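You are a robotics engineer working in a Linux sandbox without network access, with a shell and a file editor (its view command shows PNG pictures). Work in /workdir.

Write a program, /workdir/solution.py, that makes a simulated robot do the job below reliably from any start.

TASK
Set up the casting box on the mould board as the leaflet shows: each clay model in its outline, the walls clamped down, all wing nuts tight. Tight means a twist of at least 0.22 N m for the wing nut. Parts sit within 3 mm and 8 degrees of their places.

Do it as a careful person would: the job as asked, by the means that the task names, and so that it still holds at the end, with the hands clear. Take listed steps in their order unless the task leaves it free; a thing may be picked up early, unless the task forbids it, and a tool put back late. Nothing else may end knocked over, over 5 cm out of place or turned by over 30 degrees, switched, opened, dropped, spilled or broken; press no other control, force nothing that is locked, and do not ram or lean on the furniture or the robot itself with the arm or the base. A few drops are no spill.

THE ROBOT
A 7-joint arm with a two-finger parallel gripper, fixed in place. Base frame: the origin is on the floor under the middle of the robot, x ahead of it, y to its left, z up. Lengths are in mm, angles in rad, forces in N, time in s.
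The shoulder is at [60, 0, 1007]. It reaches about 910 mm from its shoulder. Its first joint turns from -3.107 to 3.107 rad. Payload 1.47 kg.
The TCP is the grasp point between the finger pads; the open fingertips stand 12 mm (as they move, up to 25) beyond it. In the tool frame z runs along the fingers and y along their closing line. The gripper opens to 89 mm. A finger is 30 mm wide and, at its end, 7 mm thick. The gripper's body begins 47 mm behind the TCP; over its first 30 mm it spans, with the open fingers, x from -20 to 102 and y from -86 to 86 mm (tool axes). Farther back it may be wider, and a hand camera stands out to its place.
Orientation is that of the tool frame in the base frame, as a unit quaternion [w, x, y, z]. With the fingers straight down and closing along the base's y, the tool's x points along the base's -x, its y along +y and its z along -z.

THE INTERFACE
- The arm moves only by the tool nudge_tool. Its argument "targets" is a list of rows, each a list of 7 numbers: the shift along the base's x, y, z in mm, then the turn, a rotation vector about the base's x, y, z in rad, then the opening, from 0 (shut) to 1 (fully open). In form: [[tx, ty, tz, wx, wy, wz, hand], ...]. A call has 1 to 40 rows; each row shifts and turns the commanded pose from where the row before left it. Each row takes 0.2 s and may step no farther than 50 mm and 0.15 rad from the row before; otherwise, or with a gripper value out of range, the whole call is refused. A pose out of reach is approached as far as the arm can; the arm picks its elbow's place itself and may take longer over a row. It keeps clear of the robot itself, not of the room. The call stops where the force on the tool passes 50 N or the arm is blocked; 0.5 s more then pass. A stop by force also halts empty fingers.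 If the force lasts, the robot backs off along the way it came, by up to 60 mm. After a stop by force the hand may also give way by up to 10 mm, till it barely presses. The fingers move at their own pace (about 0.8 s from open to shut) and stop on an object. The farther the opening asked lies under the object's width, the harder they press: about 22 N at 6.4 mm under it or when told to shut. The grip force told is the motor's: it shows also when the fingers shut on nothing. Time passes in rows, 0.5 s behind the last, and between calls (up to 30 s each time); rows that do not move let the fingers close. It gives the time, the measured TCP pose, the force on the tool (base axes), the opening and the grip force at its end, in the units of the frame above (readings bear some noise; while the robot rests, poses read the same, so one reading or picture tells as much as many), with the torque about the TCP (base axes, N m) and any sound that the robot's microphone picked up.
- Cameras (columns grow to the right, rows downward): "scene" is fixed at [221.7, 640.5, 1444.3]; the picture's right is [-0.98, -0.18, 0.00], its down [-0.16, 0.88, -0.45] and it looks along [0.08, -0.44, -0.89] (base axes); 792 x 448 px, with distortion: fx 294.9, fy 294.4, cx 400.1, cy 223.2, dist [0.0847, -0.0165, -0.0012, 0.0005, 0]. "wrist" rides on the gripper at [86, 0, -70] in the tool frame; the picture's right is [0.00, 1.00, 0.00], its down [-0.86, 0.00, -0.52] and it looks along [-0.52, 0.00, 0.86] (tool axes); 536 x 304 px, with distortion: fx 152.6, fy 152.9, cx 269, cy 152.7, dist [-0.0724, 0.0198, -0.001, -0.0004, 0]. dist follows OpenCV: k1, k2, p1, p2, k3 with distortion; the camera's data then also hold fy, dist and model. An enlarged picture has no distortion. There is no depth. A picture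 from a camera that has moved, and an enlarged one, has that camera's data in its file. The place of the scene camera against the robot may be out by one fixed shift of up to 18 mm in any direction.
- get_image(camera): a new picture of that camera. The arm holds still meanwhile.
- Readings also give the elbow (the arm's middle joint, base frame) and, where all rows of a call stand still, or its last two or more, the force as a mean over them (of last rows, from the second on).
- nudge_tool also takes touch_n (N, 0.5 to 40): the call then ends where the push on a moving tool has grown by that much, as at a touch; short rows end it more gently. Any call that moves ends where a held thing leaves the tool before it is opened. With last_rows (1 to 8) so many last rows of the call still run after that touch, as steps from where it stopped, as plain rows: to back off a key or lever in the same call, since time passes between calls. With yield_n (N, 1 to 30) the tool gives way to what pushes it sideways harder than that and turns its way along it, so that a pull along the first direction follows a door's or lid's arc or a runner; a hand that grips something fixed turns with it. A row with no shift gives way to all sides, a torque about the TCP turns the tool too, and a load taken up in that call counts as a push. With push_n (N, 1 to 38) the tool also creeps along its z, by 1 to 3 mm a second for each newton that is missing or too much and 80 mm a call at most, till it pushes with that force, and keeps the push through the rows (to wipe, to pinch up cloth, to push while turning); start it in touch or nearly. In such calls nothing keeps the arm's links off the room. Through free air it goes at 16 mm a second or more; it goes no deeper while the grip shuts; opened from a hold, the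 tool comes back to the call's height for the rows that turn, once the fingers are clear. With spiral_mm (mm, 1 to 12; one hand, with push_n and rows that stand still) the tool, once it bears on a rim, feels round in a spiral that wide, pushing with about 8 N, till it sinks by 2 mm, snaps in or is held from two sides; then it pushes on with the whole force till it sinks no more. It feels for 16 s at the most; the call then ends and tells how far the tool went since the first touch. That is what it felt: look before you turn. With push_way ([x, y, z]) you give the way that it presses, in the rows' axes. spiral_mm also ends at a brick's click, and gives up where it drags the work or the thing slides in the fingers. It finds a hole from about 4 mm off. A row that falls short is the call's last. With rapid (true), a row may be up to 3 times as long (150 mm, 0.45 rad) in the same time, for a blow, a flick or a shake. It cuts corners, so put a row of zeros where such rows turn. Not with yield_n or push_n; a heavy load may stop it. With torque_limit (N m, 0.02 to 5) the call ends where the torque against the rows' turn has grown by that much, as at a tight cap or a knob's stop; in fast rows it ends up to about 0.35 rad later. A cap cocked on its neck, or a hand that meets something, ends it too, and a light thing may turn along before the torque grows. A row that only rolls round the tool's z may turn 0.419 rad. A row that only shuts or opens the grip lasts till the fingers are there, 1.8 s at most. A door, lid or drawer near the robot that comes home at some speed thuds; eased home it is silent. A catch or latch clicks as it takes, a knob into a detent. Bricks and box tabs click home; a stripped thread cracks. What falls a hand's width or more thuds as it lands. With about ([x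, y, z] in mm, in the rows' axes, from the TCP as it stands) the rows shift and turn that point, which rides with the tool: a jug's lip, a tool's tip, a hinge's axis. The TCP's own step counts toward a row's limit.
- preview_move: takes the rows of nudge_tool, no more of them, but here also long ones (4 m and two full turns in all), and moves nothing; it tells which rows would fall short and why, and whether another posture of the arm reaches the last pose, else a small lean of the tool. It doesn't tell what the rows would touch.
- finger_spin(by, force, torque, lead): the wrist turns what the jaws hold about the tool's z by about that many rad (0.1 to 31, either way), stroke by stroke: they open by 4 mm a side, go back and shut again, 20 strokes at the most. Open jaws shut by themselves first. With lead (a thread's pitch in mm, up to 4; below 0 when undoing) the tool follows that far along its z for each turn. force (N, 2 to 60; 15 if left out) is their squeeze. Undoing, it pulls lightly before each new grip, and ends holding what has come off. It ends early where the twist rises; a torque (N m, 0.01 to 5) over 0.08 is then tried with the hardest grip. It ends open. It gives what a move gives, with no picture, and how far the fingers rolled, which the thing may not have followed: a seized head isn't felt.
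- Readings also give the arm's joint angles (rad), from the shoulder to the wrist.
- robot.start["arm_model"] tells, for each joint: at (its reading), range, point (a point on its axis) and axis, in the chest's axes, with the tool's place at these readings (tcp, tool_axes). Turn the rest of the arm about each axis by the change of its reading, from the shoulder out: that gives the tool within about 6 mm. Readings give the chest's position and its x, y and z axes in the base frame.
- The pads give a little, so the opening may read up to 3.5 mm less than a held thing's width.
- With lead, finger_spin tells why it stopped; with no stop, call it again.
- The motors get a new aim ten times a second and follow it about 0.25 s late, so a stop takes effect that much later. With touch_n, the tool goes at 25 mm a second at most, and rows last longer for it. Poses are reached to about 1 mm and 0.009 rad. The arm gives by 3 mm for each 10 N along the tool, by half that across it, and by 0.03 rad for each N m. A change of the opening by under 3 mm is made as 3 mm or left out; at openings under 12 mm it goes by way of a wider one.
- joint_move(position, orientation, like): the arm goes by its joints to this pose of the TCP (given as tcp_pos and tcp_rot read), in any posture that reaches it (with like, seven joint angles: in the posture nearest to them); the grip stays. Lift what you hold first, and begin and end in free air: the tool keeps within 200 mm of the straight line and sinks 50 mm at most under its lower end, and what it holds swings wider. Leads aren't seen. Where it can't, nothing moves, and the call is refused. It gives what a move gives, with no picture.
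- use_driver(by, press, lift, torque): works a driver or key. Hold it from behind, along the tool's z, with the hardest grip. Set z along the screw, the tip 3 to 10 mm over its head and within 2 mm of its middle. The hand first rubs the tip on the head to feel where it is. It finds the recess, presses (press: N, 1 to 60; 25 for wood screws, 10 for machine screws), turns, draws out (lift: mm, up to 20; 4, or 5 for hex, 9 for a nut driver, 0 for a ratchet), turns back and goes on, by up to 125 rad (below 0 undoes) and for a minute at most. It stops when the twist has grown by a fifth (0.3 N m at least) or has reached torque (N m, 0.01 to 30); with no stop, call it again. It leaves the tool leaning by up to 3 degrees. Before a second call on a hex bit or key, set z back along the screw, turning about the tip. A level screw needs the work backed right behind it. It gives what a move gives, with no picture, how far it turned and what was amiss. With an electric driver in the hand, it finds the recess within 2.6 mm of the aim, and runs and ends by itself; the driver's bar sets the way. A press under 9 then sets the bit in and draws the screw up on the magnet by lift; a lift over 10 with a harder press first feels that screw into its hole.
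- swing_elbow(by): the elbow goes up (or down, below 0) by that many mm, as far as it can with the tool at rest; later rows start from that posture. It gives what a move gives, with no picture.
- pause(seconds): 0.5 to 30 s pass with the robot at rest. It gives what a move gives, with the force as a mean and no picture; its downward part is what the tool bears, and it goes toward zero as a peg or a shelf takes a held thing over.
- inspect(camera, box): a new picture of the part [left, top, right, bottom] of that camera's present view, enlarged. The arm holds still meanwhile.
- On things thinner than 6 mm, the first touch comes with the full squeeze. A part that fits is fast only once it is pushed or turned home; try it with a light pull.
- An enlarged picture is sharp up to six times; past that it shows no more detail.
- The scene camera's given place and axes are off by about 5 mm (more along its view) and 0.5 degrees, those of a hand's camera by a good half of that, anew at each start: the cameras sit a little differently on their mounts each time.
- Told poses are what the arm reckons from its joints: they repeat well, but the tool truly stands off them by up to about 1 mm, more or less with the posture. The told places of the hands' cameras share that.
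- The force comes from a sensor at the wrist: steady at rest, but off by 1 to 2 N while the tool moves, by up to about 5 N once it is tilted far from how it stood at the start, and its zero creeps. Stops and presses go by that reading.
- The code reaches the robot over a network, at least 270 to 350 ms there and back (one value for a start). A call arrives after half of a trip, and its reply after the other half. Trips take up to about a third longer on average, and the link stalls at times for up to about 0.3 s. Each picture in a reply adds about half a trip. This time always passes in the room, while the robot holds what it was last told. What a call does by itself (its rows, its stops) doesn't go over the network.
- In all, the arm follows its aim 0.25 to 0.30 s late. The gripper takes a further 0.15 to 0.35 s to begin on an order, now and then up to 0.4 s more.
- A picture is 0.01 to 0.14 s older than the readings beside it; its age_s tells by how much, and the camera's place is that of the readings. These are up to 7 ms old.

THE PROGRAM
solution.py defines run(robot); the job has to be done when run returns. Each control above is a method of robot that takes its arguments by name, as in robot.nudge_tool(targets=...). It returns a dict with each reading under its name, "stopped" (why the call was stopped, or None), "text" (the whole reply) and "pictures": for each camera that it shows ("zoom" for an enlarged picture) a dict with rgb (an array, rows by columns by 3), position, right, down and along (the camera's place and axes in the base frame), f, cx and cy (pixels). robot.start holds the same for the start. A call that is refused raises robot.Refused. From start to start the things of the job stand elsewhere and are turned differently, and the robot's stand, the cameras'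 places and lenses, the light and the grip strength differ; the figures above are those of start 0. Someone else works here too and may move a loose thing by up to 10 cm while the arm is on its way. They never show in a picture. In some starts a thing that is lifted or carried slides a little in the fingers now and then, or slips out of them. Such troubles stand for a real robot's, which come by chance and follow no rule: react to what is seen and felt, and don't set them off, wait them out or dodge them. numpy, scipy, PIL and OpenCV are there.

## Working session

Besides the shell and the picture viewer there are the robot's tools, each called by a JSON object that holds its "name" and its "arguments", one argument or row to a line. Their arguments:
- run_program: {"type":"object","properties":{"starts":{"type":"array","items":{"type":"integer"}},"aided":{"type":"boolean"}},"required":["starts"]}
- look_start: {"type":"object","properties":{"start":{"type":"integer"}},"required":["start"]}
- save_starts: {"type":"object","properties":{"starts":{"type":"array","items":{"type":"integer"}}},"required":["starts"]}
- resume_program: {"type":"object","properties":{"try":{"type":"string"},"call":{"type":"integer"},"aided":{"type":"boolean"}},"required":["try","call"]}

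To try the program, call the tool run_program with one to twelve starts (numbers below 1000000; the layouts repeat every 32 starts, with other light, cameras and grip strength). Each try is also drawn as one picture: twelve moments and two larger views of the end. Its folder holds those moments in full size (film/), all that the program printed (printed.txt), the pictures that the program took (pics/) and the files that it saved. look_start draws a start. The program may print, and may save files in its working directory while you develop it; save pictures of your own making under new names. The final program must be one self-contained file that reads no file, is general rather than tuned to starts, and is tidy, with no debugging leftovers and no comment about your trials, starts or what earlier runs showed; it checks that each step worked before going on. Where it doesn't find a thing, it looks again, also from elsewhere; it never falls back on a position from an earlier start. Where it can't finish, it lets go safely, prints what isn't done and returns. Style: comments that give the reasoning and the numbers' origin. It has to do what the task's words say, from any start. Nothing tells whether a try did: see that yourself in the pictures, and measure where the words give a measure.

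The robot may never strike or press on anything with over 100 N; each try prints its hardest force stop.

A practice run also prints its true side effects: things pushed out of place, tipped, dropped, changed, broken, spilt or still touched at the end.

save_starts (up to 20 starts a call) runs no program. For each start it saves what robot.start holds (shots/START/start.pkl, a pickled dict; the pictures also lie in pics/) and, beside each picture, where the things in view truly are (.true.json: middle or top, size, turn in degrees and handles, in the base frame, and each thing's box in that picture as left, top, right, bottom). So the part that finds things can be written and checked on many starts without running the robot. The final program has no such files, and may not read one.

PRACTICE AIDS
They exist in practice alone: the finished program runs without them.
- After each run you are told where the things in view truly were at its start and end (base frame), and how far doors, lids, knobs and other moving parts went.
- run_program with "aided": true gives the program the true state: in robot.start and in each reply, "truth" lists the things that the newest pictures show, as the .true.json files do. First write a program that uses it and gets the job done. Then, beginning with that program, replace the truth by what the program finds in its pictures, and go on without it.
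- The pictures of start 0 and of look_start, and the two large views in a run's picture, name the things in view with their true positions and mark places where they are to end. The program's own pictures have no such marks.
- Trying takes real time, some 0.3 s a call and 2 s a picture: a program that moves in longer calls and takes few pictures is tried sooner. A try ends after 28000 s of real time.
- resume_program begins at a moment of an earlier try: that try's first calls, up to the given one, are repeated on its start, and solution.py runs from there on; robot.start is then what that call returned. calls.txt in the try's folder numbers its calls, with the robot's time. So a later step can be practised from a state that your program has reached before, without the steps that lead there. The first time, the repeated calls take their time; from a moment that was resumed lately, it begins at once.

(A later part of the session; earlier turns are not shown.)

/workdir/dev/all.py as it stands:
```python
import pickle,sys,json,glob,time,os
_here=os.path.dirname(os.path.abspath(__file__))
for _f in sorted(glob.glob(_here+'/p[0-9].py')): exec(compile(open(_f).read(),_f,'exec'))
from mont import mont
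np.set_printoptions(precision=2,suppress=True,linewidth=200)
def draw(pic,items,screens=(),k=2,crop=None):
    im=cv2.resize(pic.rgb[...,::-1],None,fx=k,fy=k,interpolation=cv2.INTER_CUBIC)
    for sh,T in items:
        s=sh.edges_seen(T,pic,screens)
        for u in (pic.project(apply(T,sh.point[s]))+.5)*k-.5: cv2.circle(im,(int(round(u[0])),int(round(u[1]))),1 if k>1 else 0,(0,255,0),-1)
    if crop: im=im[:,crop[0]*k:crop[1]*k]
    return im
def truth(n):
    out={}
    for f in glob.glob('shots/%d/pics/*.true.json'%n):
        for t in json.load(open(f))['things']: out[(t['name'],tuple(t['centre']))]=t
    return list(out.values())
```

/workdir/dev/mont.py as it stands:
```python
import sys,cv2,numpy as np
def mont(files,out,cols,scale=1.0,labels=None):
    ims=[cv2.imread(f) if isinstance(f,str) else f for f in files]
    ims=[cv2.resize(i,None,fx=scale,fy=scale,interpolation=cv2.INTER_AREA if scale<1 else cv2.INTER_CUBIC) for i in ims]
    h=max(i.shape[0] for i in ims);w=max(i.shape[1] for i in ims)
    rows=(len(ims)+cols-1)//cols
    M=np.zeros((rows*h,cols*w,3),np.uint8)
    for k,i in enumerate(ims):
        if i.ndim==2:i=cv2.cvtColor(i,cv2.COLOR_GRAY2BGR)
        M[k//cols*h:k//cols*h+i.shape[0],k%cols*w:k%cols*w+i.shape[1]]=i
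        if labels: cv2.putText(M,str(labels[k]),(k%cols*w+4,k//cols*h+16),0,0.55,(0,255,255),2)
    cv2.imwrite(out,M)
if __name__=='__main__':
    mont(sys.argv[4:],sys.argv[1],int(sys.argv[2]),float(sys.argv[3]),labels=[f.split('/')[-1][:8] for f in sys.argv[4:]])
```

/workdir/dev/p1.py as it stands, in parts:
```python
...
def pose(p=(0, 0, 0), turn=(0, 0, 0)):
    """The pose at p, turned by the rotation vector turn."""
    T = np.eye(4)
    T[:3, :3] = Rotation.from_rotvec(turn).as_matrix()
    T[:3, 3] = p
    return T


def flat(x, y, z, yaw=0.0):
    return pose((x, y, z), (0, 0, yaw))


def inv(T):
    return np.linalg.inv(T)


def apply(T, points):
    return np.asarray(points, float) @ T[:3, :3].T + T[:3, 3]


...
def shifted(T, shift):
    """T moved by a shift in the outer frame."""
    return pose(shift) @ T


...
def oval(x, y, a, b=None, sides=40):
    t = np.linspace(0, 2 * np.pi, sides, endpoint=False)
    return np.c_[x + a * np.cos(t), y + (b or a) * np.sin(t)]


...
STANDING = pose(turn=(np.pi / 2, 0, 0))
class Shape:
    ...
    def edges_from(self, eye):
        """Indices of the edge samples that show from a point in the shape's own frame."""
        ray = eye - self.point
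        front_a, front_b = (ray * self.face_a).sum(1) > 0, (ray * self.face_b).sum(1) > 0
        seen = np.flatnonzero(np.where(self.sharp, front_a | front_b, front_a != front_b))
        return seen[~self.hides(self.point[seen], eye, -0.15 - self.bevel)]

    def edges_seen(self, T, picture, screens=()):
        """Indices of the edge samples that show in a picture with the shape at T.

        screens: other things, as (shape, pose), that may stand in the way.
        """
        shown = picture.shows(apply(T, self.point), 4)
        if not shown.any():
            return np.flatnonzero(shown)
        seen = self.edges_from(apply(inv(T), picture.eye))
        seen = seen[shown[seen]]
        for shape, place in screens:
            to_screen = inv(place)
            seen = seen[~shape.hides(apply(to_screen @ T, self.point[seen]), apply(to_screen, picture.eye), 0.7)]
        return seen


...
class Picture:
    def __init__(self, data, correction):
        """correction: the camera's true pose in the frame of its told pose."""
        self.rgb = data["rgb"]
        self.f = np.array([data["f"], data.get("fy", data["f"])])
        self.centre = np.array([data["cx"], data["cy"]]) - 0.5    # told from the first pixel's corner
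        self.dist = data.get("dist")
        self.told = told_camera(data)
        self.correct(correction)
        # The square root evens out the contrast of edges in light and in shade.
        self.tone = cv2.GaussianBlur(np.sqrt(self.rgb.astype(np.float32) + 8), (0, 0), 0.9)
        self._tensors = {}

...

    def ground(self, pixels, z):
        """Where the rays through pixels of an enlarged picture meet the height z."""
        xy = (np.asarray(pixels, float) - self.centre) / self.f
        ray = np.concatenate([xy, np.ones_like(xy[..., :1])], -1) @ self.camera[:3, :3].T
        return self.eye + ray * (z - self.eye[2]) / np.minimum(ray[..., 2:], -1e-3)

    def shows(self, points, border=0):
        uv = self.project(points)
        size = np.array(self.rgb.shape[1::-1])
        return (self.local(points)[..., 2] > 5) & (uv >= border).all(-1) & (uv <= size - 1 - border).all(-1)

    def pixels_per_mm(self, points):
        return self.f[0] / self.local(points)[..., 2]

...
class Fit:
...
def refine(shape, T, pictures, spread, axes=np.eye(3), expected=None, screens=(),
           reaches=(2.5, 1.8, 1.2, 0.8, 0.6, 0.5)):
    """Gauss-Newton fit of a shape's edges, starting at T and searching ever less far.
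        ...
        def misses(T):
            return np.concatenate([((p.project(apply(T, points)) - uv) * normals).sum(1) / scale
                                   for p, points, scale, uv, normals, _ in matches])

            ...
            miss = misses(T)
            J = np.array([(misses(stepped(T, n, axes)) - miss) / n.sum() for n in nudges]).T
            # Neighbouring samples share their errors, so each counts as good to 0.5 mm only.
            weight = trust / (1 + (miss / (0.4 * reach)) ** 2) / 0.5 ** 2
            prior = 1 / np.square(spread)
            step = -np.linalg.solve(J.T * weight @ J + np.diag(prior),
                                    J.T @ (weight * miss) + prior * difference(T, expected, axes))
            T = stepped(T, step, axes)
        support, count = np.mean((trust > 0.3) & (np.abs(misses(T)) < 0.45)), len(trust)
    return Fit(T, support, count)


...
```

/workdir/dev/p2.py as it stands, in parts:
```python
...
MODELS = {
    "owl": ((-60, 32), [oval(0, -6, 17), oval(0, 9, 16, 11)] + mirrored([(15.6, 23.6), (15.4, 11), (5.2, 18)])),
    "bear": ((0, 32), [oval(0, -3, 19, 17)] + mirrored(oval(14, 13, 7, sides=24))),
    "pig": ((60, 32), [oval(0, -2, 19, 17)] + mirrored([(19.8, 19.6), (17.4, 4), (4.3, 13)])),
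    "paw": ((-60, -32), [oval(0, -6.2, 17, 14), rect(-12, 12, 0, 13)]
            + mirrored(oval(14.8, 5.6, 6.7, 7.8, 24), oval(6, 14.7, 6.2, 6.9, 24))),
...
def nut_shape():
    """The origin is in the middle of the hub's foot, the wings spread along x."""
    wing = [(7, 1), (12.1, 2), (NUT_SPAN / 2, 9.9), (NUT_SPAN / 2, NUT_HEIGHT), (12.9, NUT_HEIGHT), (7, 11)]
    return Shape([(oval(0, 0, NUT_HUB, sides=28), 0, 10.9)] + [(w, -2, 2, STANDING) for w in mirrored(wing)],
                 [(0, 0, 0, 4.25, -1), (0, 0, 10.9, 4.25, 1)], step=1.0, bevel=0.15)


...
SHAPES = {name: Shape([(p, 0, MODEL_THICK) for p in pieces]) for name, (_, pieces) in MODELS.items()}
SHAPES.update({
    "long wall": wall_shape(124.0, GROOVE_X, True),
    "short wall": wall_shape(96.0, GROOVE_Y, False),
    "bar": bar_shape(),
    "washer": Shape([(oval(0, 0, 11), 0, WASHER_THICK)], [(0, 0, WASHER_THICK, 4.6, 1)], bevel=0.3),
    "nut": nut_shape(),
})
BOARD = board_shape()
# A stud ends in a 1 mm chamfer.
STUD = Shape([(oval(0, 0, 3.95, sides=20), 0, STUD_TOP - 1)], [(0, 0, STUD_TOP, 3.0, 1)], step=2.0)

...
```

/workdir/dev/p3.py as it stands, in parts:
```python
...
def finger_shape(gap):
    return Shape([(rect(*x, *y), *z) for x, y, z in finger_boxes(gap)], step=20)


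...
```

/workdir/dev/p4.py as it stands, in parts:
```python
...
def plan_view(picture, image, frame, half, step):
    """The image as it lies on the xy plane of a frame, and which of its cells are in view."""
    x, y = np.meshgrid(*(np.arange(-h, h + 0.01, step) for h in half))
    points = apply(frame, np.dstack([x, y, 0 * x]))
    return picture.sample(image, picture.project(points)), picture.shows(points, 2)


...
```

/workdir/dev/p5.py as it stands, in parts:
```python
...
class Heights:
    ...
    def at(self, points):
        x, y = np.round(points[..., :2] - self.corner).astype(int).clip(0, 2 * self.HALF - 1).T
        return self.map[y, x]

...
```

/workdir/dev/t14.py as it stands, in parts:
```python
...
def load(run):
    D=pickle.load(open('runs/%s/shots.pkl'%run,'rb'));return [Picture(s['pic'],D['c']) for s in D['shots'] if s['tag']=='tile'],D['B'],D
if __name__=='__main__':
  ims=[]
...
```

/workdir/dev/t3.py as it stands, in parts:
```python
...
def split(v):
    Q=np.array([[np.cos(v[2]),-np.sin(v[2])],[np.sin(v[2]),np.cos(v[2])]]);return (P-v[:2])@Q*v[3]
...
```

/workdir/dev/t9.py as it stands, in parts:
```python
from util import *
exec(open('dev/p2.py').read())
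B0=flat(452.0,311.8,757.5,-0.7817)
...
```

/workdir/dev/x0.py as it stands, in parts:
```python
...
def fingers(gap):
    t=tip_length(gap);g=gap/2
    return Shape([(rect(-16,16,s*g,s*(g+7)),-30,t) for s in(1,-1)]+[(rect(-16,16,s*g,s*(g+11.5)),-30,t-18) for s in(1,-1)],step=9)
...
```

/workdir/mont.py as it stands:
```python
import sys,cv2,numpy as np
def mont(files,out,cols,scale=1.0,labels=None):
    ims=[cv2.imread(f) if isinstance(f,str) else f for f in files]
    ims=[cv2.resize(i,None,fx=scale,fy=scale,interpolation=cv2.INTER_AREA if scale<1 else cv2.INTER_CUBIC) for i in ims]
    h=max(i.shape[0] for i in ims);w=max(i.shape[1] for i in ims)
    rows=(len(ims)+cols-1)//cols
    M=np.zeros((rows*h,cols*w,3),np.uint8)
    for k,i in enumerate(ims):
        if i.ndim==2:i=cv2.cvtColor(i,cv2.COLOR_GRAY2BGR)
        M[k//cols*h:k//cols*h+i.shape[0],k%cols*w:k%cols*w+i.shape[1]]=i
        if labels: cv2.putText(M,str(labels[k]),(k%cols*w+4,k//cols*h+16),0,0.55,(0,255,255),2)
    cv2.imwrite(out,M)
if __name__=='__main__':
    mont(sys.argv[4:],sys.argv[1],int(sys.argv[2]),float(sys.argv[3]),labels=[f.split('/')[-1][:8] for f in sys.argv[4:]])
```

View /workdir/pics/m.png

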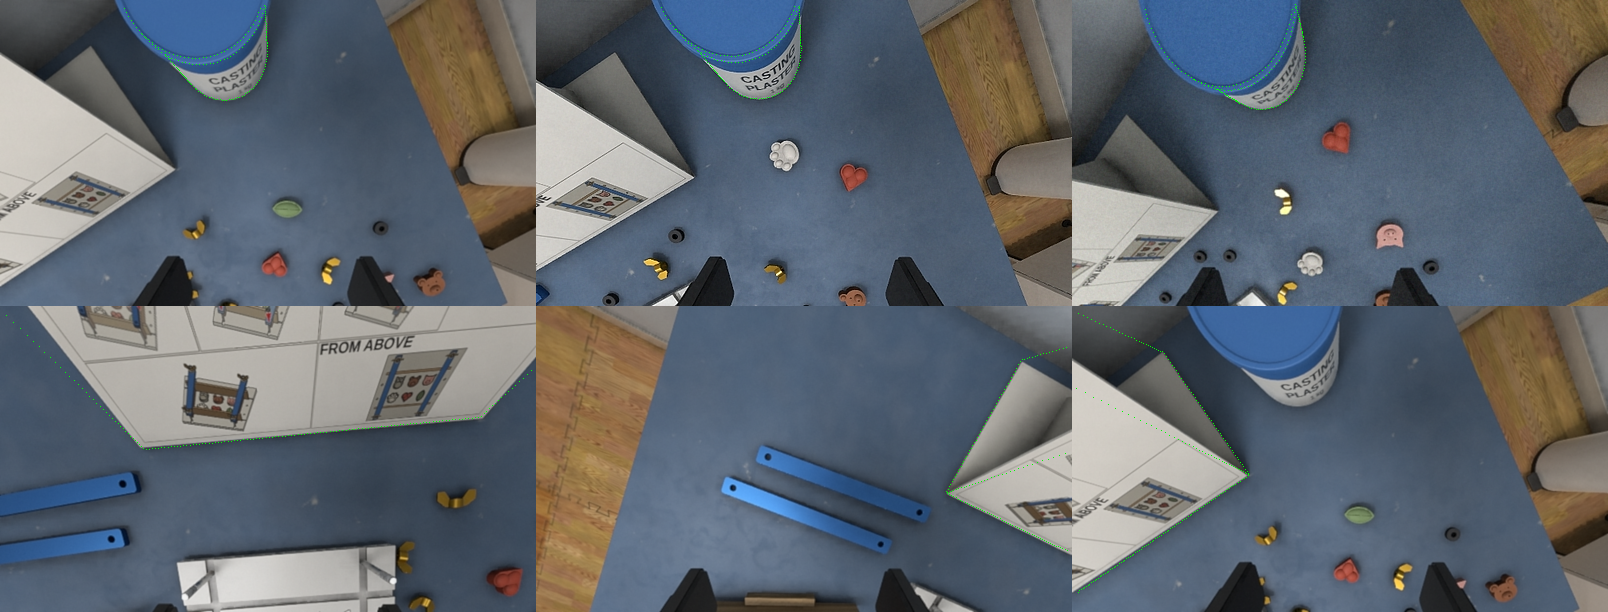

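```bash
cd /workdir && python3 - <<'E'
s=open('dev/p1.py').read()
s=s.replace('''    def __init__(self, data, correction):
        """correction: the camera's true pose in the frame of its told pose."""
        self.rgb = data["rgb"]
''','''    def __init__(self, data, correction=np.eye(4), screens=()):
        """correction: the camera's true pose in the frame of its told pose. screens: the fingers."""
        self.rgb, self.screens = data["rgb"], list(screens)
''')
s=s.replace("        for shape, place in screens:\n","        for shape, place in picture.screens + list(screens):\n")
old=s[s.index("    def ground(self"):s.index("    def shows(self")]
s=s.replace(old,'')
s=s.replace('''        support, count = np.mean((trust > 0.3) & (np.abs(misses(T)) < 0.45)), len(trust)
''','''        # An edge counts as found within 0.45 mm, or within 0.6 pixels where those are coarser.
        slack = np.maximum(0.45, 0.6 / np.concatenate([m[2] for m in matches]))
        support, count = np.mean((trust > 0.3) & (np.abs(misses(T)) < slack)), len(trust)
''')
open('dev/p1.py','w').write(s)
s=open('dev/p2.py').read()
s=s.replace('''    "nut": nut_shape(),
})''','''    "nut": nut_shape(),
    # The leaflet is an A3 sheet on a card stand, leaning back by 25 degrees.
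    "leaflet": Shape([([(-97, 0), (97, 0), (29, 269)], -210, 210, flat(0, 0, 0, np.pi / 2) @ STANDING)], step=5.0),
    "tub": Shape([(oval(0, 0, 62), 0, 99), (oval(0, 0, 65), 99, 110)], step=4.0),
})''')
open('dev/p2.py','w').write(s)
E
cat >> dev/p4.py <<'E'


# ---------------------------------------------------------------------------
# Finding things that rest on a level surface: their outlines are matched against
# a plan view of the pictures' edges, and the best matches are fitted in full.
# ---------------------------------------------------------------------------
PLAN_STEP = 1.5


class Rest:
    """One way for a shape to rest on a surface at z = 0, centred on the z axis."""

    def __init__(self, kind, turn=np.eye(4), period=2 * np.pi, lift=0.0, by_foot=False):
        """period: the turn about the vertical after which it looks the same. by_foot: match its foot's edges."""
        self.kind, self.shape = kind, SHAPES[kind]
        vertices = apply(turn, self.shape.vertices)
        x, y = apply(turn, self.shape.middle)[:2]
        self.T = shifted(turn, (-x, -y, lift - vertices[:, 2].min()))
        shape, R = self.shape, turn[:3, :3]
        if by_foot:
            edges = np.flatnonzero(shape.point[:, 2] < 0.1)
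        else:
            edges = shape.edges_from(apply(inv(self.T), (1, 2, 5000)))
            edges = edges[np.maximum(shape.face_a[edges] @ R[2], shape.face_b[edges] @ R[2]) > 0.1]
        points, tangents = apply(self.T, shape.point[edges]), shape.tangent[edges] @ R.T
        self.level = 2 * round(np.median(points[:, 2]) / 2)
        near = (np.abs(points[:, 2] - self.level) < 8) & (np.abs(tangents[:, 2]) < 0.7)
        self.points = points[near] @ (1, 1j, 0)
        self.ways = np.exp(2j * np.angle(tangents[near] @ (1, 1j, 0)))
        # Turns are tried so finely that the outline's tips move by 3 mm.
        self.yaws = np.linspace(0, period, int(period * np.abs(self.points).max() / 3) + 1, endpoint=False)


def edge_field(pictures, frame, half):
    """The edges on a frame's plane as complex numbers: strength from 0 to 1, and twice their direction."""
    total, count = 0, 0
    for picture in pictures:
        tone, seen = plan_view(picture, picture.tone, frame, half, PLAN_STEP)
        gx, gy = (cv2.Sobel(tone, -1, i, 1 - i, scale=1 / 8) for i in (1, 0))
        field = ((gy - 1j * gx) ** 2).sum(2)
        strength = np.sqrt(np.abs(field)) + 1e-6
        total, count = total + seen * field / strength / (strength + 0.3), count + seen
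    return ndimage.gaussian_filter(total / np.maximum(count, 1), 0.8).astype(np.complex64)


class Search:
    """Looks for shapes on the plane of a frame, within half (x, y) of its origin."""

    def __init__(self, pictures, frame, half):
        self.pictures, self.frame, self.half = pictures, frame, np.array(half, float)
        self.spectra = {}

    def matches(self, rest, keep):
        """The poses at which the outline matches best, with their scores."""
        if rest.level not in self.spectra:
            field = edge_field(self.pictures, self.frame @ flat(0, 0, rest.level), self.half)
            self.spectra[rest.level] = fft.fft2(field, [fft.next_fast_len(n) for n in field.shape])
        spectrum = self.spectra[rest.level]
        best, best_yaw = np.zeros(spectrum.shape, np.float32), np.zeros(spectrum.shape, np.float32)
        for yaw in rest.yaws:
            cells = np.round(-rest.points * np.exp(1j * yaw) / PLAN_STEP)
            template = np.zeros_like(spectrum)
            np.add.at(template, (cells.imag.astype(int) % best.shape[0], cells.real.astype(int) % best.shape[1]),
                      np.conj(rest.ways * np.exp(2j * yaw)) / len(cells))
            score = fft.ifft2(fft.fft2(template) * spectrum).real
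            best_yaw[score > best] = yaw
            best = np.maximum(best, score)
        found = []
        for _ in range(keep):
            _, score, _, (x, y) = cv2.minMaxLoc(best)
            place = flat(*(PLAN_STEP * np.array((x, y)) - self.half), 0, best_yaw[y, x])
            found.append((score, self.frame @ place @ rest.T))
            cv2.circle(best, (x, y), int(max(8, np.abs(rest.points).max() / 4) / PLAN_STEP), 0, -1)
        return found

    def find(self, rests, keep, screens=()):
        """Fits of the best matches, the best supported first."""
        matches = [(score, rest.shape, T) for rest in rests for score, T in self.matches(rest, keep)]
        fits = []
        for score, shape, T in sorted(matches, key=lambda m: -m[0])[:keep * len(rests)]:
            picture = max(self.pictures, key=lambda p: len(shape.edges_seen(T, p, screens)) ** 2
                          * p.pixels_per_mm(T[:3, 3]))
            fit = refine(shape, T, [picture], (5, 5, 0.3, 0.003, 0.003, 0.2), screens=screens,
                         reaches=(3.5, 2.5, 1.8, 1.2, 0.8))
            fit.score = score
            fits.append(fit)
        return sorted(fits, key=lambda fit: -fit.support)


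# A nut that lies on its side rolls onto one wing, by 14.7 degrees.
RESTS = {name: [Rest(name, period=np.pi if name == "leaf" else 2 * np.pi)] for name in MODELS}
RESTS.update({
    "long wall": [Rest("long wall", period=np.pi, lift=6.0)],    # in the rack
    "short wall": [Rest("short wall", period=np.pi, lift=6.0)],
    "bar": [Rest("bar", period=np.pi)],
    "washer": [Rest("washer", period=0)],
    "nut": [Rest("nut", pose(turn=(0, roll, 0)) @ STANDING) for roll in (0.257, -0.257)]
           + [Rest("nut", period=np.pi)],
    "leaflet": [Rest("leaflet", by_foot=True)],
    "tub": [Rest("tub", period=0, by_foot=True)],
})
E
cat > dev/t16.py <<'E'
from all import *
def load(run):
    D=pickle.load(open('runs/%s/shots.pkl'%run,'rb'));return [Picture(s['pic'],D['c'],[(finger_shape(round(s['gap'])),s['T'])]) for s in D['shots'] if s['tag']=='tile'],D['B'],D
N={'long wall':2,'short wall':2,'bar':2,'washer':4,'nut':4}
if __name__=='__main__':
  for run in sys.argv[1:]:
    P,B,D=load(run);n=int(run.split('start')[1]);tr=truth(n)
    S=Search(P,B@flat(0,130,-18),(630,360))
    for k in RESTS:
        t=time.time();fits=S.find(RESTS[k],N.get(k,1)+3);o=[]
        for f in fits[:N.get(k,1)+3]:
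            c=apply(f.T,SHAPES[k].middle);near=min(tr,key=lambda t:np.linalg.norm(np.array(t['centre'])[:2]-c[:2]));d=np.linalg.norm(np.array(near['centre'])[:2]-c[:2])
            o.append('%.2f/%.2f %s'%(f.support,f.score,'%s:%.1f'%(near['name'][:7],d) if d<20 else apply(inv(B),c)[:2].round()))
        print(k,'%.1fs'%(time.time()-t),'|'.join(o))
E
python3 dev/t16.py 014_start0 014_start14
```

```text
owl 1.0s 0.87/0.60 owl mod:1.9|0.45/0.37 [-455.  157.]|0.44/0.40 paw mod:3.9|0.38/0.38 paw mod:4.9
bear 0.5s 0.96/0.58 bear mo:1.1|0.45/0.40 owl mod:4.4|0.42/0.42 paw mod:0.5|0.36/0.34 heart m:11.1
pig 0.4s 0.78/0.53 bear mo:1.3|0.72/0.44 pig mod:1.0|0.44/0.41 owl mod:6.7|0.33/0.37 heart m:5.4
paw 0.4s 0.83/0.62 paw mod:0.7|0.59/0.36 owl mod:4.5|0.41/0.39 bear mo:2.2|0.40/0.36 heart m:4.4
heart 0.4s 0.93/0.62 heart m:1.9|0.58/0.43 heart m:7.6|0.44/0.43 heart m:8.9|0.29/0.43 [241. 458.]
leaf 0.2s 0.91/0.64 leaf mo:1.0|0.40/0.43 heart m:8.3|0.37/0.43 [-414.  219.]|0.33/0.43 [-443.  158.]
long wall 1.4s 0.88/0.68 long mo:0.4|0.73/0.70 long mo:0.6|0.54/0.54 [-294.   23.]|0.51/0.58 [-349.   -0.]|0.23/0.53 [-22. 149.]
short wall 0.8s 0.81/0.72 long mo:1.1|0.77/0.73 [-347.    0.]|0.71/0.76 long mo:1.4|0.38/0.72 [-20. 149.]|0.24/0.71 [ 13. 148.]
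bar 1.0s 0.97/0.66 clamp b:1.6|0.94/0.69 clamp b:1.6|0.74/0.45 [-371.  162.]|0.73/0.42 [-342.  225.]|0.72/0.43 [-314.  165.]
washer 0.5s 0.90/0.53 thick w:0.9|0.86/0.57 thick w:2.1|0.77/0.49 thick w:1.7|0.71/0.58 thick w:1.7|0.33/0.47 [-462.  157.]|0.33/0.31 [383.  30.]|0.29/0.45 [-433.  217.]
nut 1.0s 0.82/0.36 [221. 190.]|0.74/0.46 [372.  24.]|0.73/0.39 [187.  49.]|0.55/0.45 [373.  24.]|0.52/0.35 [-433.  210.]|0.47/0.35 bear mo:9.6|0.47/0.38 [-464.  163.]
leaflet 3.8s 0.72/0.34 [ 399. -104.]|0.71/0.48 [ 39. 384.]|0.41/0.36 [-399. -107.]|0.13/0.34 [513.   8.]
tub 0.0s 0.65/0.33 [399. 382.]|0.26/0.25 [372. 461.]|0.17/0.24 [-42. 344.]|0.12/0.24 [397. 421.]
owl 0.9s 0.56/0.41 paw mod:3.8|0.52/0.47 pig mod:1.5|0.50/0.48 pig mod:7.0|0.38/0.43 owl mod:2.4
bear 0.4s 0.95/0.54 bear mo:1.0|0.69/0.60 pig mod:2.9|0.64/0.48 paw mod:5.8|0.49/0.40 paw mod:0.5
pig 0.4s 0.84/0.75 pig mod:3.0|0.76/0.48 bear mo:1.2|0.52/0.43 heart m:3.7|0.47/0.40 [-393. -143.]
paw 0.4s 0.96/0.70 paw mod:1.1|0.59/0.38 bear mo:1.3|0.53/0.43 pig mod:3.0|0.45/0.41 heart m:5.9
heart 0.4s 0.88/0.69 heart m:2.5|0.56/0.48 heart m:4.8|0.49/0.46 pig mod:4.7|0.42/0.49 heart m:6.2
leaf 0.2s 1.00/0.51 leaf mo:2.3|0.64/0.46 [ 427. -138.]|0.49/0.48 heart m:7.4|0.27/0.46 [-423.  148.]
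long wall 1.4s 0.91/0.70 long mo:1.8|0.77/0.59 long mo:1.5|0.70/0.55 [-393.  -62.]|0.70/0.56 [-342.  -29.]|0.21/0.55 [ 25. 147.]
short wall 0.8s 0.86/0.70 [-391.  -61.]|0.85/0.71 [-344.  -31.]|0.82/0.73 long mo:2.0|0.36/0.74 [ 11. 148.]|0.32/0.73 [-23. 148.]
bar 1.0s 0.76/0.38 [-292.  121.]|0.73/0.60 clamp b:3.7|0.53/0.42 [-357.  134.]|0.41/0.42 long mo:11.2|0.27/0.49 clamp b:3.5
washer 0.5s 0.90/0.36 thick w:5.6|0.53/0.41 heart m:11.4|0.51/0.39 heart m:11.7|0.49/0.34 pig mod:11.4|0.37/0.34 [ 424. -145.]|0.34/0.48 [-442.  152.]|0.33/0.41 [-356.  203.]
nut 0.9s 0.97/0.58 [ 426. -141.]|0.59/0.57 [ 426. -141.]|0.56/0.39 heart m:15.0|0.53/0.40 [-442.  158.]|0.52/0.41 paw mod:11.1|0.50/0.40 paw mod:7.6|0.50/0.42 paw mod:9.8
leaflet 3.6s 0.72/0.40 [ 12. 384.]|0.34/0.28 [-514.   -2.]|0.25/0.33 [-399. -115.]|0.20/0.32 [509.  16.]
tub 0.0s 0.68/0.34 [396. 387.]|0.35/0.24 [368. 464.]|0.16/0.21 [413. 426.]|0.16/0.23 [398. 425.]
```

```bash
cd /workdir && ls -la . dev && cat mk.sh && cat dev/p1.py
```

```text
.:
total 80
drwxr-xr-x  7 agent agent  4096 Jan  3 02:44 .
drwxr-xr-x 22 root  root   4096 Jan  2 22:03 ..
drwxr-xr-x  2 agent agent  4096 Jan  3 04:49 dev
-rw-r--r--  1 agent agent    91 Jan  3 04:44 mk.sh
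-rw-r--r--  1 agent agent   834 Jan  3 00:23 mont.py
drwxr-xr-x  2 agent agent  4096 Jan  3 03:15 pics
drwxr-xr-x 17 agent agent  4096 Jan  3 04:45 runs
drwxr-xr-x 22 agent agent  4096 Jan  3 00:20 shots
-rw-r--r--  1 agent agent 37354 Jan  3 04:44 solution.py
drwxr-xr-x  3 agent agent  4096 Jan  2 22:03 start0
-rw-r--r--  1 agent agent  1376 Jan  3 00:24 t1.py

dev:
total 712
drwxr-xr-x 2 agent agent   4096 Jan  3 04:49 .
drwxr-xr-x 7 agent agent   4096 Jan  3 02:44 ..
-rw-r--r-- 1 agent agent    841 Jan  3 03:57 all.py
-rw-r--r-- 1 agent agent   4974 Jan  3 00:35 base.py
-rw-r--r-- 1 agent agent   4482 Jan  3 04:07 boards.pkl
-rw-r--r-- 1 agent agent 544591 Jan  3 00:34 cal0.pkl
-rw-r--r-- 1 agent agent   3790 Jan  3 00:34 cal0.py
-rw-r--r-- 1 agent agent   2428 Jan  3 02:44 e1.py
-rw-r--r-- 1 agent agent   4068 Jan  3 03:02 e2.py
-rw-r--r-- 1 agent agent   1621 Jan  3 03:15 e3.py
-rw-r--r-- 1 agent agent    803 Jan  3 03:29 e4.py
-rw-r--r-- 1 agent agent    741 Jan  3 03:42 e5.py
-rw-r--r-- 1 agent agent   2980 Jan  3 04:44 e6.py
-rw-r--r-- 1 agent agent    834 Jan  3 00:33 mont.py
-rw-r--r-- 1 agent agent  15728 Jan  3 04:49 p1.py
-rw-r--r-- 1 agent agent   5007 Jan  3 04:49 p2.py
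-rw-r--r-- 1 agent agent   8329 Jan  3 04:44 p3.py
-rw-r--r-- 1 agent agent   9601 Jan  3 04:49 p4.py
-rw-r--r-- 1 agent agent   1243 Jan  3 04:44 p5.py
-rw-r--r-- 1 agent agent    648 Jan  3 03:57 t10.py
-rw-r--r-- 1 agent agent   1078 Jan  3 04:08 t11.py
-rw-r--r-- 1 agent agent    433 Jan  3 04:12 t12.py
-rw-r--r-- 1 agent agent   1016 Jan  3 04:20 t13.py
-rw-r--r-- 1 agent agent    453 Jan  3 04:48 t14.py
-rw-r--r-- 1 agent agent   1057 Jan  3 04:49 t15.py
-rw-r--r-- 1 agent agent    899 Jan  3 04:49 t16.py
-rw-r--r-- 1 agent agent    643 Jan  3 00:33 t2.py
-rw-r--r-- 1 agent agent   2166 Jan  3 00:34 t3.py
-rw-r--r-- 1 agent agent   1112 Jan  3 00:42 t4.py
-rw-r--r-- 1 agent agent   1442 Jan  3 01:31 t5.py
-rw-r--r-- 1 agent agent   1083 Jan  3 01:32 t6.py
-rw-r--r-- 1 agent agent   2954 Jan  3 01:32 t7.py
-rw-r--r-- 1 agent agent    286 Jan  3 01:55 t8.py
-rw-r--r-- 1 agent agent    449 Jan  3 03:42 t9.py
-rw-r--r-- 1 agent agent   3290 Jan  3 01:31 util.py
-rw-r--r-- 1 agent agent   2913 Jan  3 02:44 x0.py
cd /workdir; cat dev/p[0-9].py ${1:+dev/$1.py} > solution.py; python3 -c "import solution"
import functools

import cv2
import numpy as np
from scipy import fft, ndimage, optimize
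from scipy.spatial.transform import Rotation

# ---------------------------------------------------------------------------
# Poses are 4 x 4 matrices; lengths are in mm, angles in rad.
# ---------------------------------------------------------------------------
UP = np.array([0.0, 0.0, 1.0])


def pose(p=(0, 0, 0), turn=(0, 0, 0)):
    """The pose at p, turned by the rotation vector turn."""
    T = np.eye(4)
    T[:3, :3] = Rotation.from_rotvec(turn).as_matrix()
    T[:3, 3] = p
    return T


def flat(x, y, z, yaw=0.0):
    return pose((x, y, z), (0, 0, yaw))


def inv(T):
    return np.linalg.inv(T)


def apply(T, points):
    return np.asarray(points, float) @ T[:3, :3].T + T[:3, 3]


def rotvec(T):
    return Rotation.from_matrix(T[:3, :3]).as_rotvec()


def yaw_of(T):
    return np.arctan2(T[1, 0], T[0, 0])


def lean_of(T):
    """The angle between a pose's z axis and the vertical."""
    return np.arccos(np.clip(T[2, 2], -1, 1))


def wrap(angle, period=2 * np.pi):
    return (angle + period / 2) % period - period / 2


def unit(v):
    v = np.asarray(v, float)
    return v / np.maximum(np.linalg.norm(v, axis=-1, keepdims=True), 1e-9)


def shifted(T, shift):
    """T moved by a shift in the outer frame."""
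    return pose(shift) @ T


def stepped(T, step, axes):
    """T shifted by step[:3] and turned about its origin by step[3:], both given in axes."""
    out = T.copy()
    out[:3, :3] = Rotation.from_rotvec(axes @ step[3:]).as_matrix() @ T[:3, :3]
    out[:3, 3] += axes @ step[:3]
    return out


def difference(T, start, axes):
    """The step that leads from start to T (the inverse of stepped)."""
    return np.r_[axes.T @ (T[:3, 3] - start[:3, 3]), axes.T @ rotvec(T @ inv(start))]


# ---------------------------------------------------------------------------
# Shapes: unions of convex prisms, with the edges that a camera can see.
# ---------------------------------------------------------------------------
def oval(x, y, a, b=None, sides=40):
    t = np.linspace(0, 2 * np.pi, sides, endpoint=False)
    return np.c_[x + a * np.cos(t), y + (b or a) * np.sin(t)]


def rect(x0, x1, y0, y1):
    return np.array([[x0, y0], [x1, y0], [x1, y1], [x0, y1]], float)


def mirrored(*polygons):
    """The polygons and their mirror images across x = 0."""
    return [np.array(p, float) * (s, 1) for p in polygons for s in (1, -1)]


# Stands a prism that is drawn in x and y up, so that its drawing lies in x and z.
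STANDING = pose(turn=(np.pi / 2, 0, 0))


class Shape:
    lines = False

    def __init__(self, prisms, holes=(), step=1.5, bevel=0.0):
        """prisms: (convex polygon, from z, to z[, frame]); holes: rims as (x, y, z, radius, facing).

        The edges are sampled every step mm. bevel is how far rounding sets an edge back.
        """
        self.hulls, self.corners, samples = [], [], []
        for polygon, z0, z1, *frame in prisms:
            samples.append(self._add_prism(np.array(polygon, float), z0, z1, *frame or [np.eye(4)], step))
        samples = np.vstack(samples)
        point, _, face_a, face_b = np.split(samples[:, :12], 4, axis=1)
        # An edge that lies inside the union or flush in a neighbour's face doesn't show.
        buried = self.holds(point + 0.2 * face_a - 0.1 * face_b) | self.holds(point + 0.2 * face_b - 0.1 * face_a)
        samples[:, :3] -= bevel * unit(face_a + face_b) * samples[:, 12:]
        samples = [samples[~buried]]
        for x, y, z, radius, facing in holes:
            t = np.linspace(0, 2 * np.pi, 28, endpoint=False)
            out = np.c_[np.cos(t), np.sin(t), 0 * t]
            face = np.tile(facing * UP, (len(t), 1))
            samples.append(np.c_[(x, y, z) + radius * out, np.cross(UP, out), face, face, 1 + 0 * t])
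        samples = np.vstack(samples)
        self.point, self.tangent, self.face_a, self.face_b = np.split(samples[:, :12], 4, axis=1)
        self.sharp = samples[:, 12] > 0
        self.bevel = bevel
        self.vertices = np.vstack(self.corners)
        self.middle = (self.vertices.min(0) + self.vertices.max(0)) / 2

    def _add_prism(self, a, z0, z1, frame, step):
        if cv2.contourArea(a.astype(np.float32), True) < 0:
            a = a[::-1]
        low, high = (np.c_[a, np.full(len(a), z)] for z in (z0, z1))
        side = unit(np.cross(np.roll(low, -1, 0) - low, UP))
        edges = []
        for i in range(len(a)):
            j = (i + 1) % len(a)
            # Sides that meet at under 25 degrees stand for one curved face.
            edges += [(low[i], low[j], side[i], -UP, 1), (high[i], high[j], side[i], UP, 1),
                      (low[j], high[j], side[i], side[j], side[i] @ side[j] < 0.9)]
        samples = []
        for p, q, face_a, face_b, sharp in edges:
            n = max(1, round(np.linalg.norm(q - p) / step))
            points = apply(frame, p + (np.arange(n)[:, None] + 0.5) / n * (q - p))
            ways = np.array([unit(q - p), face_a, face_b]) @ frame[:3, :3].T
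            samples.append(np.c_[points, np.tile(np.r_[ways.ravel(), sharp], (n, 1))])
        normals = np.vstack([side, UP, -UP]) @ frame[:3, :3].T
        self.hulls.append((normals, (normals * apply(frame, np.vstack([low, high[0], low[0]]))).sum(1)))
        self.corners.append(apply(frame, np.vstack([low, high])))
        return np.vstack(samples)

    def depth(self, points):
        """How far points lie inside the shape; below 0 outside (there at most the true distance)."""
        return np.max([(d - points @ n.T).min(1) for n, d in self.hulls], axis=0)

    def holds(self, points):
        return self.depth(points) > 0

    def hides(self, points, eye, margin):
        """Which points the shape, grown by margin, hides from the eye (all in its own frame)."""
        ray, hidden = eye - points, np.zeros(len(points), bool)
        for normals, offsets in self.hulls:
            rate = ray @ normals.T + 1e-9
            cut = (offsets + margin - points @ normals.T) / rate
            enter = np.where(rate < 0, cut, 0).max(1).clip(0)
            hidden |= np.where(rate > 0, cut, 1).min(1).clip(None, 1) > enter
        return hidden

    def edges_from(self, eye):
        """Indices of the edge samples that show from a point in the shape's own frame."""
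        ray = eye - self.point
        front_a, front_b = (ray * self.face_a).sum(1) > 0, (ray * self.face_b).sum(1) > 0
        seen = np.flatnonzero(np.where(self.sharp, front_a | front_b, front_a != front_b))
        return seen[~self.hides(self.point[seen], eye, -0.15 - self.bevel)]

    def edges_seen(self, T, picture, screens=()):
        """Indices of the edge samples that show in a picture with the shape at T.

        screens: other things, as (shape, pose), that may stand in the way.
        """
        shown = picture.shows(apply(T, self.point), 4)
        if not shown.any():
            return np.flatnonzero(shown)
        seen = self.edges_from(apply(inv(T), picture.eye))
        seen = seen[shown[seen]]
        for shape, place in picture.screens + list(screens):
            to_screen = inv(place)
            seen = seen[~shape.hides(apply(to_screen @ T, self.point[seen]), apply(to_screen, picture.eye), 0.7)]
        return seen


# ---------------------------------------------------------------------------
# Pictures, and fitting shapes to the edges in them.
# ---------------------------------------------------------------------------
def told_camera(data):
    T = np.eye(4)
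    u, _, v = np.linalg.svd(np.array([data["right"], data["down"], data["along"]]).T)
    T[:3, :3], T[:3, 3] = u @ v, data["position"]
    return T


class Picture:
    def __init__(self, data, correction=np.eye(4), screens=()):
        """correction: the camera's true pose in the frame of its told pose. screens: the fingers."""
        self.rgb, self.screens = data["rgb"], list(screens)
        self.f = np.array([data["f"], data.get("fy", data["f"])])
        self.centre = np.array([data["cx"], data["cy"]]) - 0.5    # told from the first pixel's corner
        self.dist = data.get("dist")
        self.told = told_camera(data)
        self.correct(correction)
        # The square root evens out the contrast of edges in light and in shade.
        self.tone = cv2.GaussianBlur(np.sqrt(self.rgb.astype(np.float32) + 8), (0, 0), 0.9)
        self._tensors = {}

    def correct(self, correction):
        self.camera = self.told @ correction
        self.eye = self.camera[:3, 3]

    def local(self, points):
        return (points - self.eye) @ self.camera[:3, :3]

    def project(self, points):
        X = self.local(np.asarray(points, float))
        xy = X[..., :2] / np.maximum(X[..., 2:], 1e-3)
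        if self.dist is not None:
            k1, k2, p1, p2, k3 = self.dist
            x, y = xy[..., 0].clip(-4, 4), xy[..., 1].clip(-4, 4)
            r2 = x * x + y * y
            k = 1 + r2 * (k1 + r2 * (k2 + r2 * k3))
            k = np.where(r2 < 5, k, 9)    # the lens polynomial means nothing far outside the view
            xy = np.stack([x * k + 2 * p1 * x * y + p2 * (r2 + 2 * x * x),
                           y * k + 2 * p2 * x * y + p1 * (r2 + 2 * y * y)], -1)
        return xy * self.f + self.centre

    def shows(self, points, border=0):
        uv = self.project(points)
        size = np.array(self.rgb.shape[1::-1])
        return (self.local(points)[..., 2] > 5) & (uv >= border).all(-1) & (uv <= size - 1 - border).all(-1)

    def pixels_per_mm(self, points):
        return self.f[0] / self.local(points)[..., 2]

    def sample(self, image, pixels):
        uv = pixels.astype(np.float32)
        return cv2.remap(image, uv[..., 0], uv[..., 1], cv2.INTER_LINEAR, borderMode=cv2.BORDER_REPLICATE)

    def across(self, points, tangents):
        """The pixels of edge points and the edges' normals in the picture."""
        uv = self.project(points)
        return uv, unit(self.project(points + 0.2 * tangents) - uv)[:, ::-1] * (1, -1)

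    def edge_score(self, pixels, normals, blur):
        """From 0 to 1: how well the picture, blurred by so many pixels, shows an edge with this normal."""
        blur = max(1, round(blur))
        if blur not in self._tensors:
            tone = cv2.GaussianBlur(self.tone, (0, 0), blur)
            gx, gy = (cv2.Sobel(tone, -1, i, 1 - i, scale=blur / 8) for i in (1, 0))
            self._tensors[blur] = np.dstack([(gx * gx).sum(2), (gx * gy).sum(2), (gy * gy).sum(2)])
        xx, xy, yy = np.moveaxis(self.sample(self._tensors[blur], pixels), -1, 0)
        nx, ny = normals.T
        over = xx * nx * nx + 2 * xy * nx * ny + yy * ny * ny
        strength = (np.sqrt(over.clip(0)) - 1.5 * np.sqrt((xx + yy - over).clip(0))).clip(0)
        return strength / (strength + 0.3)

    def find_edges(self, points, tangents, reach, lines=False):
        """Looks reach mm to both sides of predicted edge points (or of thin dark lines).

        Returns the pixels found, the normals, and a weight from 0 to 1 for each.
        """
        uv, normals = self.across(points, tangents)
        span = np.maximum(reach * self.pixels_per_mm(points), 2.0)
        steps = np.arange(-np.ceil(span.max()) - 2, np.ceil(span.max()) + 2.1, 0.5)
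        profile = self.sample(self.tone, uv[:, None] + steps[:, None] * normals[:, None])
        if lines:
            strength = ndimage.gaussian_filter1d(profile.mean(2), 2.0, axis=1, order=2).clip(0) * 16
        else:
            strength = np.linalg.norm(np.gradient(profile, axis=1), axis=2) * 2
        left, mid, right = strength[:, :-2], strength[:, 1:-1], strength[:, 2:]
        near = np.exp(-(steps[1:-1] / span[:, None]) ** 2) * (np.abs(steps[1:-1]) <= span[:, None])
        merit = (mid >= left) & (mid > right) & (mid > 0.08)
        merit = merit * mid / (mid + 0.4) * near
        best = (np.arange(len(uv)), merit.argmax(1))
        left, mid, right = left[best], mid[best], right[best]
        offset = steps[1:-1][best[1]] + 0.25 * (right - left) / np.maximum(2 * mid - left - right, 1e-6)
        weight = np.where(merit[best] > 0, mid / (mid + 0.2), 0)
        return uv + np.where(weight > 0, offset, 0)[:, None] * normals, normals, weight


class Fit:
    """A fitted pose. support: the share of the edges in view that were found where it puts them."""

    def __init__(self, T, support, count):
        self.T, self.support, self.count = T, support, count


def refine(shape, T, pictures, spread, axes=np.eye(3), expected=None, screens=(),
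           reaches=(2.5, 1.8, 1.2, 0.8, 0.6, 0.5)):
    """Gauss-Newton fit of a shape's edges, starting at T and searching ever less far.

    spread: how far the pose may be from expected (three shifts and three turns, in axes).
    """
    expected = T if expected is None else expected
    nudges = np.diag([0.1] * 3 + [0.002] * 3)
    support = count = 0
    for reach in reaches:
        matches = []
        for picture in pictures:
            seen = shape.edges_seen(T, picture, screens)
            if len(seen):
                points = apply(T, shape.point[seen])
                found = picture.find_edges(points, shape.tangent[seen] @ T[:3, :3].T, reach, shape.lines)
                matches.append((picture, shape.point[seen], picture.pixels_per_mm(points), *found))
        if not matches:
            return Fit(T, 0, 0)

        def misses(T):
            return np.concatenate([((p.project(apply(T, points)) - uv) * normals).sum(1) / scale
                                   for p, points, scale, uv, normals, _ in matches])

        trust = np.concatenate([m[-1] for m in matches])
        for _ in range(2):
            miss = misses(T)
            J = np.array([(misses(stepped(T, n, axes)) - miss) / n.sum() for n in nudges]).T
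            # Neighbouring samples share their errors, so each counts as good to 0.5 mm only.
            weight = trust / (1 + (miss / (0.4 * reach)) ** 2) / 0.5 ** 2
            prior = 1 / np.square(spread)
            step = -np.linalg.solve(J.T * weight @ J + np.diag(prior),
                                    J.T @ (weight * miss) + prior * difference(T, expected, axes))
            T = stepped(T, step, axes)
        # An edge counts as found within 0.45 mm, or within 0.6 pixels where those are coarser.
        slack = np.maximum(0.45, 0.6 / np.concatenate([m[2] for m in matches]))
        support, count = np.mean((trust > 0.3) & (np.abs(misses(T)) < slack)), len(trust)
    return Fit(T, support, count)


def sweep(shape, poses, shifts, pictures, blur, screens=(), keep=3):
    """Tries each pose with each shift on pictures blurred by blur mm; gives the best poses, shifted."""
    results = []
    for T in poses:
        total, count = np.zeros(len(shifts)), 0
        for picture in pictures:
            seen = shape.edges_seen(T, picture, screens)
            seen = seen[::max(1, len(seen) // 120)]
            if len(seen):
                points = apply(T, shape.point[seen])
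                _, normals = picture.across(points, shape.tangent[seen] @ T[:3, :3].T)
                scale = picture.pixels_per_mm(points).mean()
                total += picture.edge_score(picture.project(points + shifts[:, None]), normals, blur * scale).sum(1)
                count += len(seen)
        results.append((total.max() / (count + 10), shifted(T, shifts[total.argmax()])))
    return [T for _, T in sorted(results, key=lambda r: -r[0])[:keep]]


def grid(a, b, half_a, half_b, step):
    """Shifts along the directions a and b."""
    i, j = np.meshgrid(*(step * np.arange(-int(h / step), int(h / step) + 1) for h in (half_a, half_b)))
    return i.reshape(-1, 1) * np.asarray(a, float) + j.reshape(-1, 1) * np.asarray(b, float)
```

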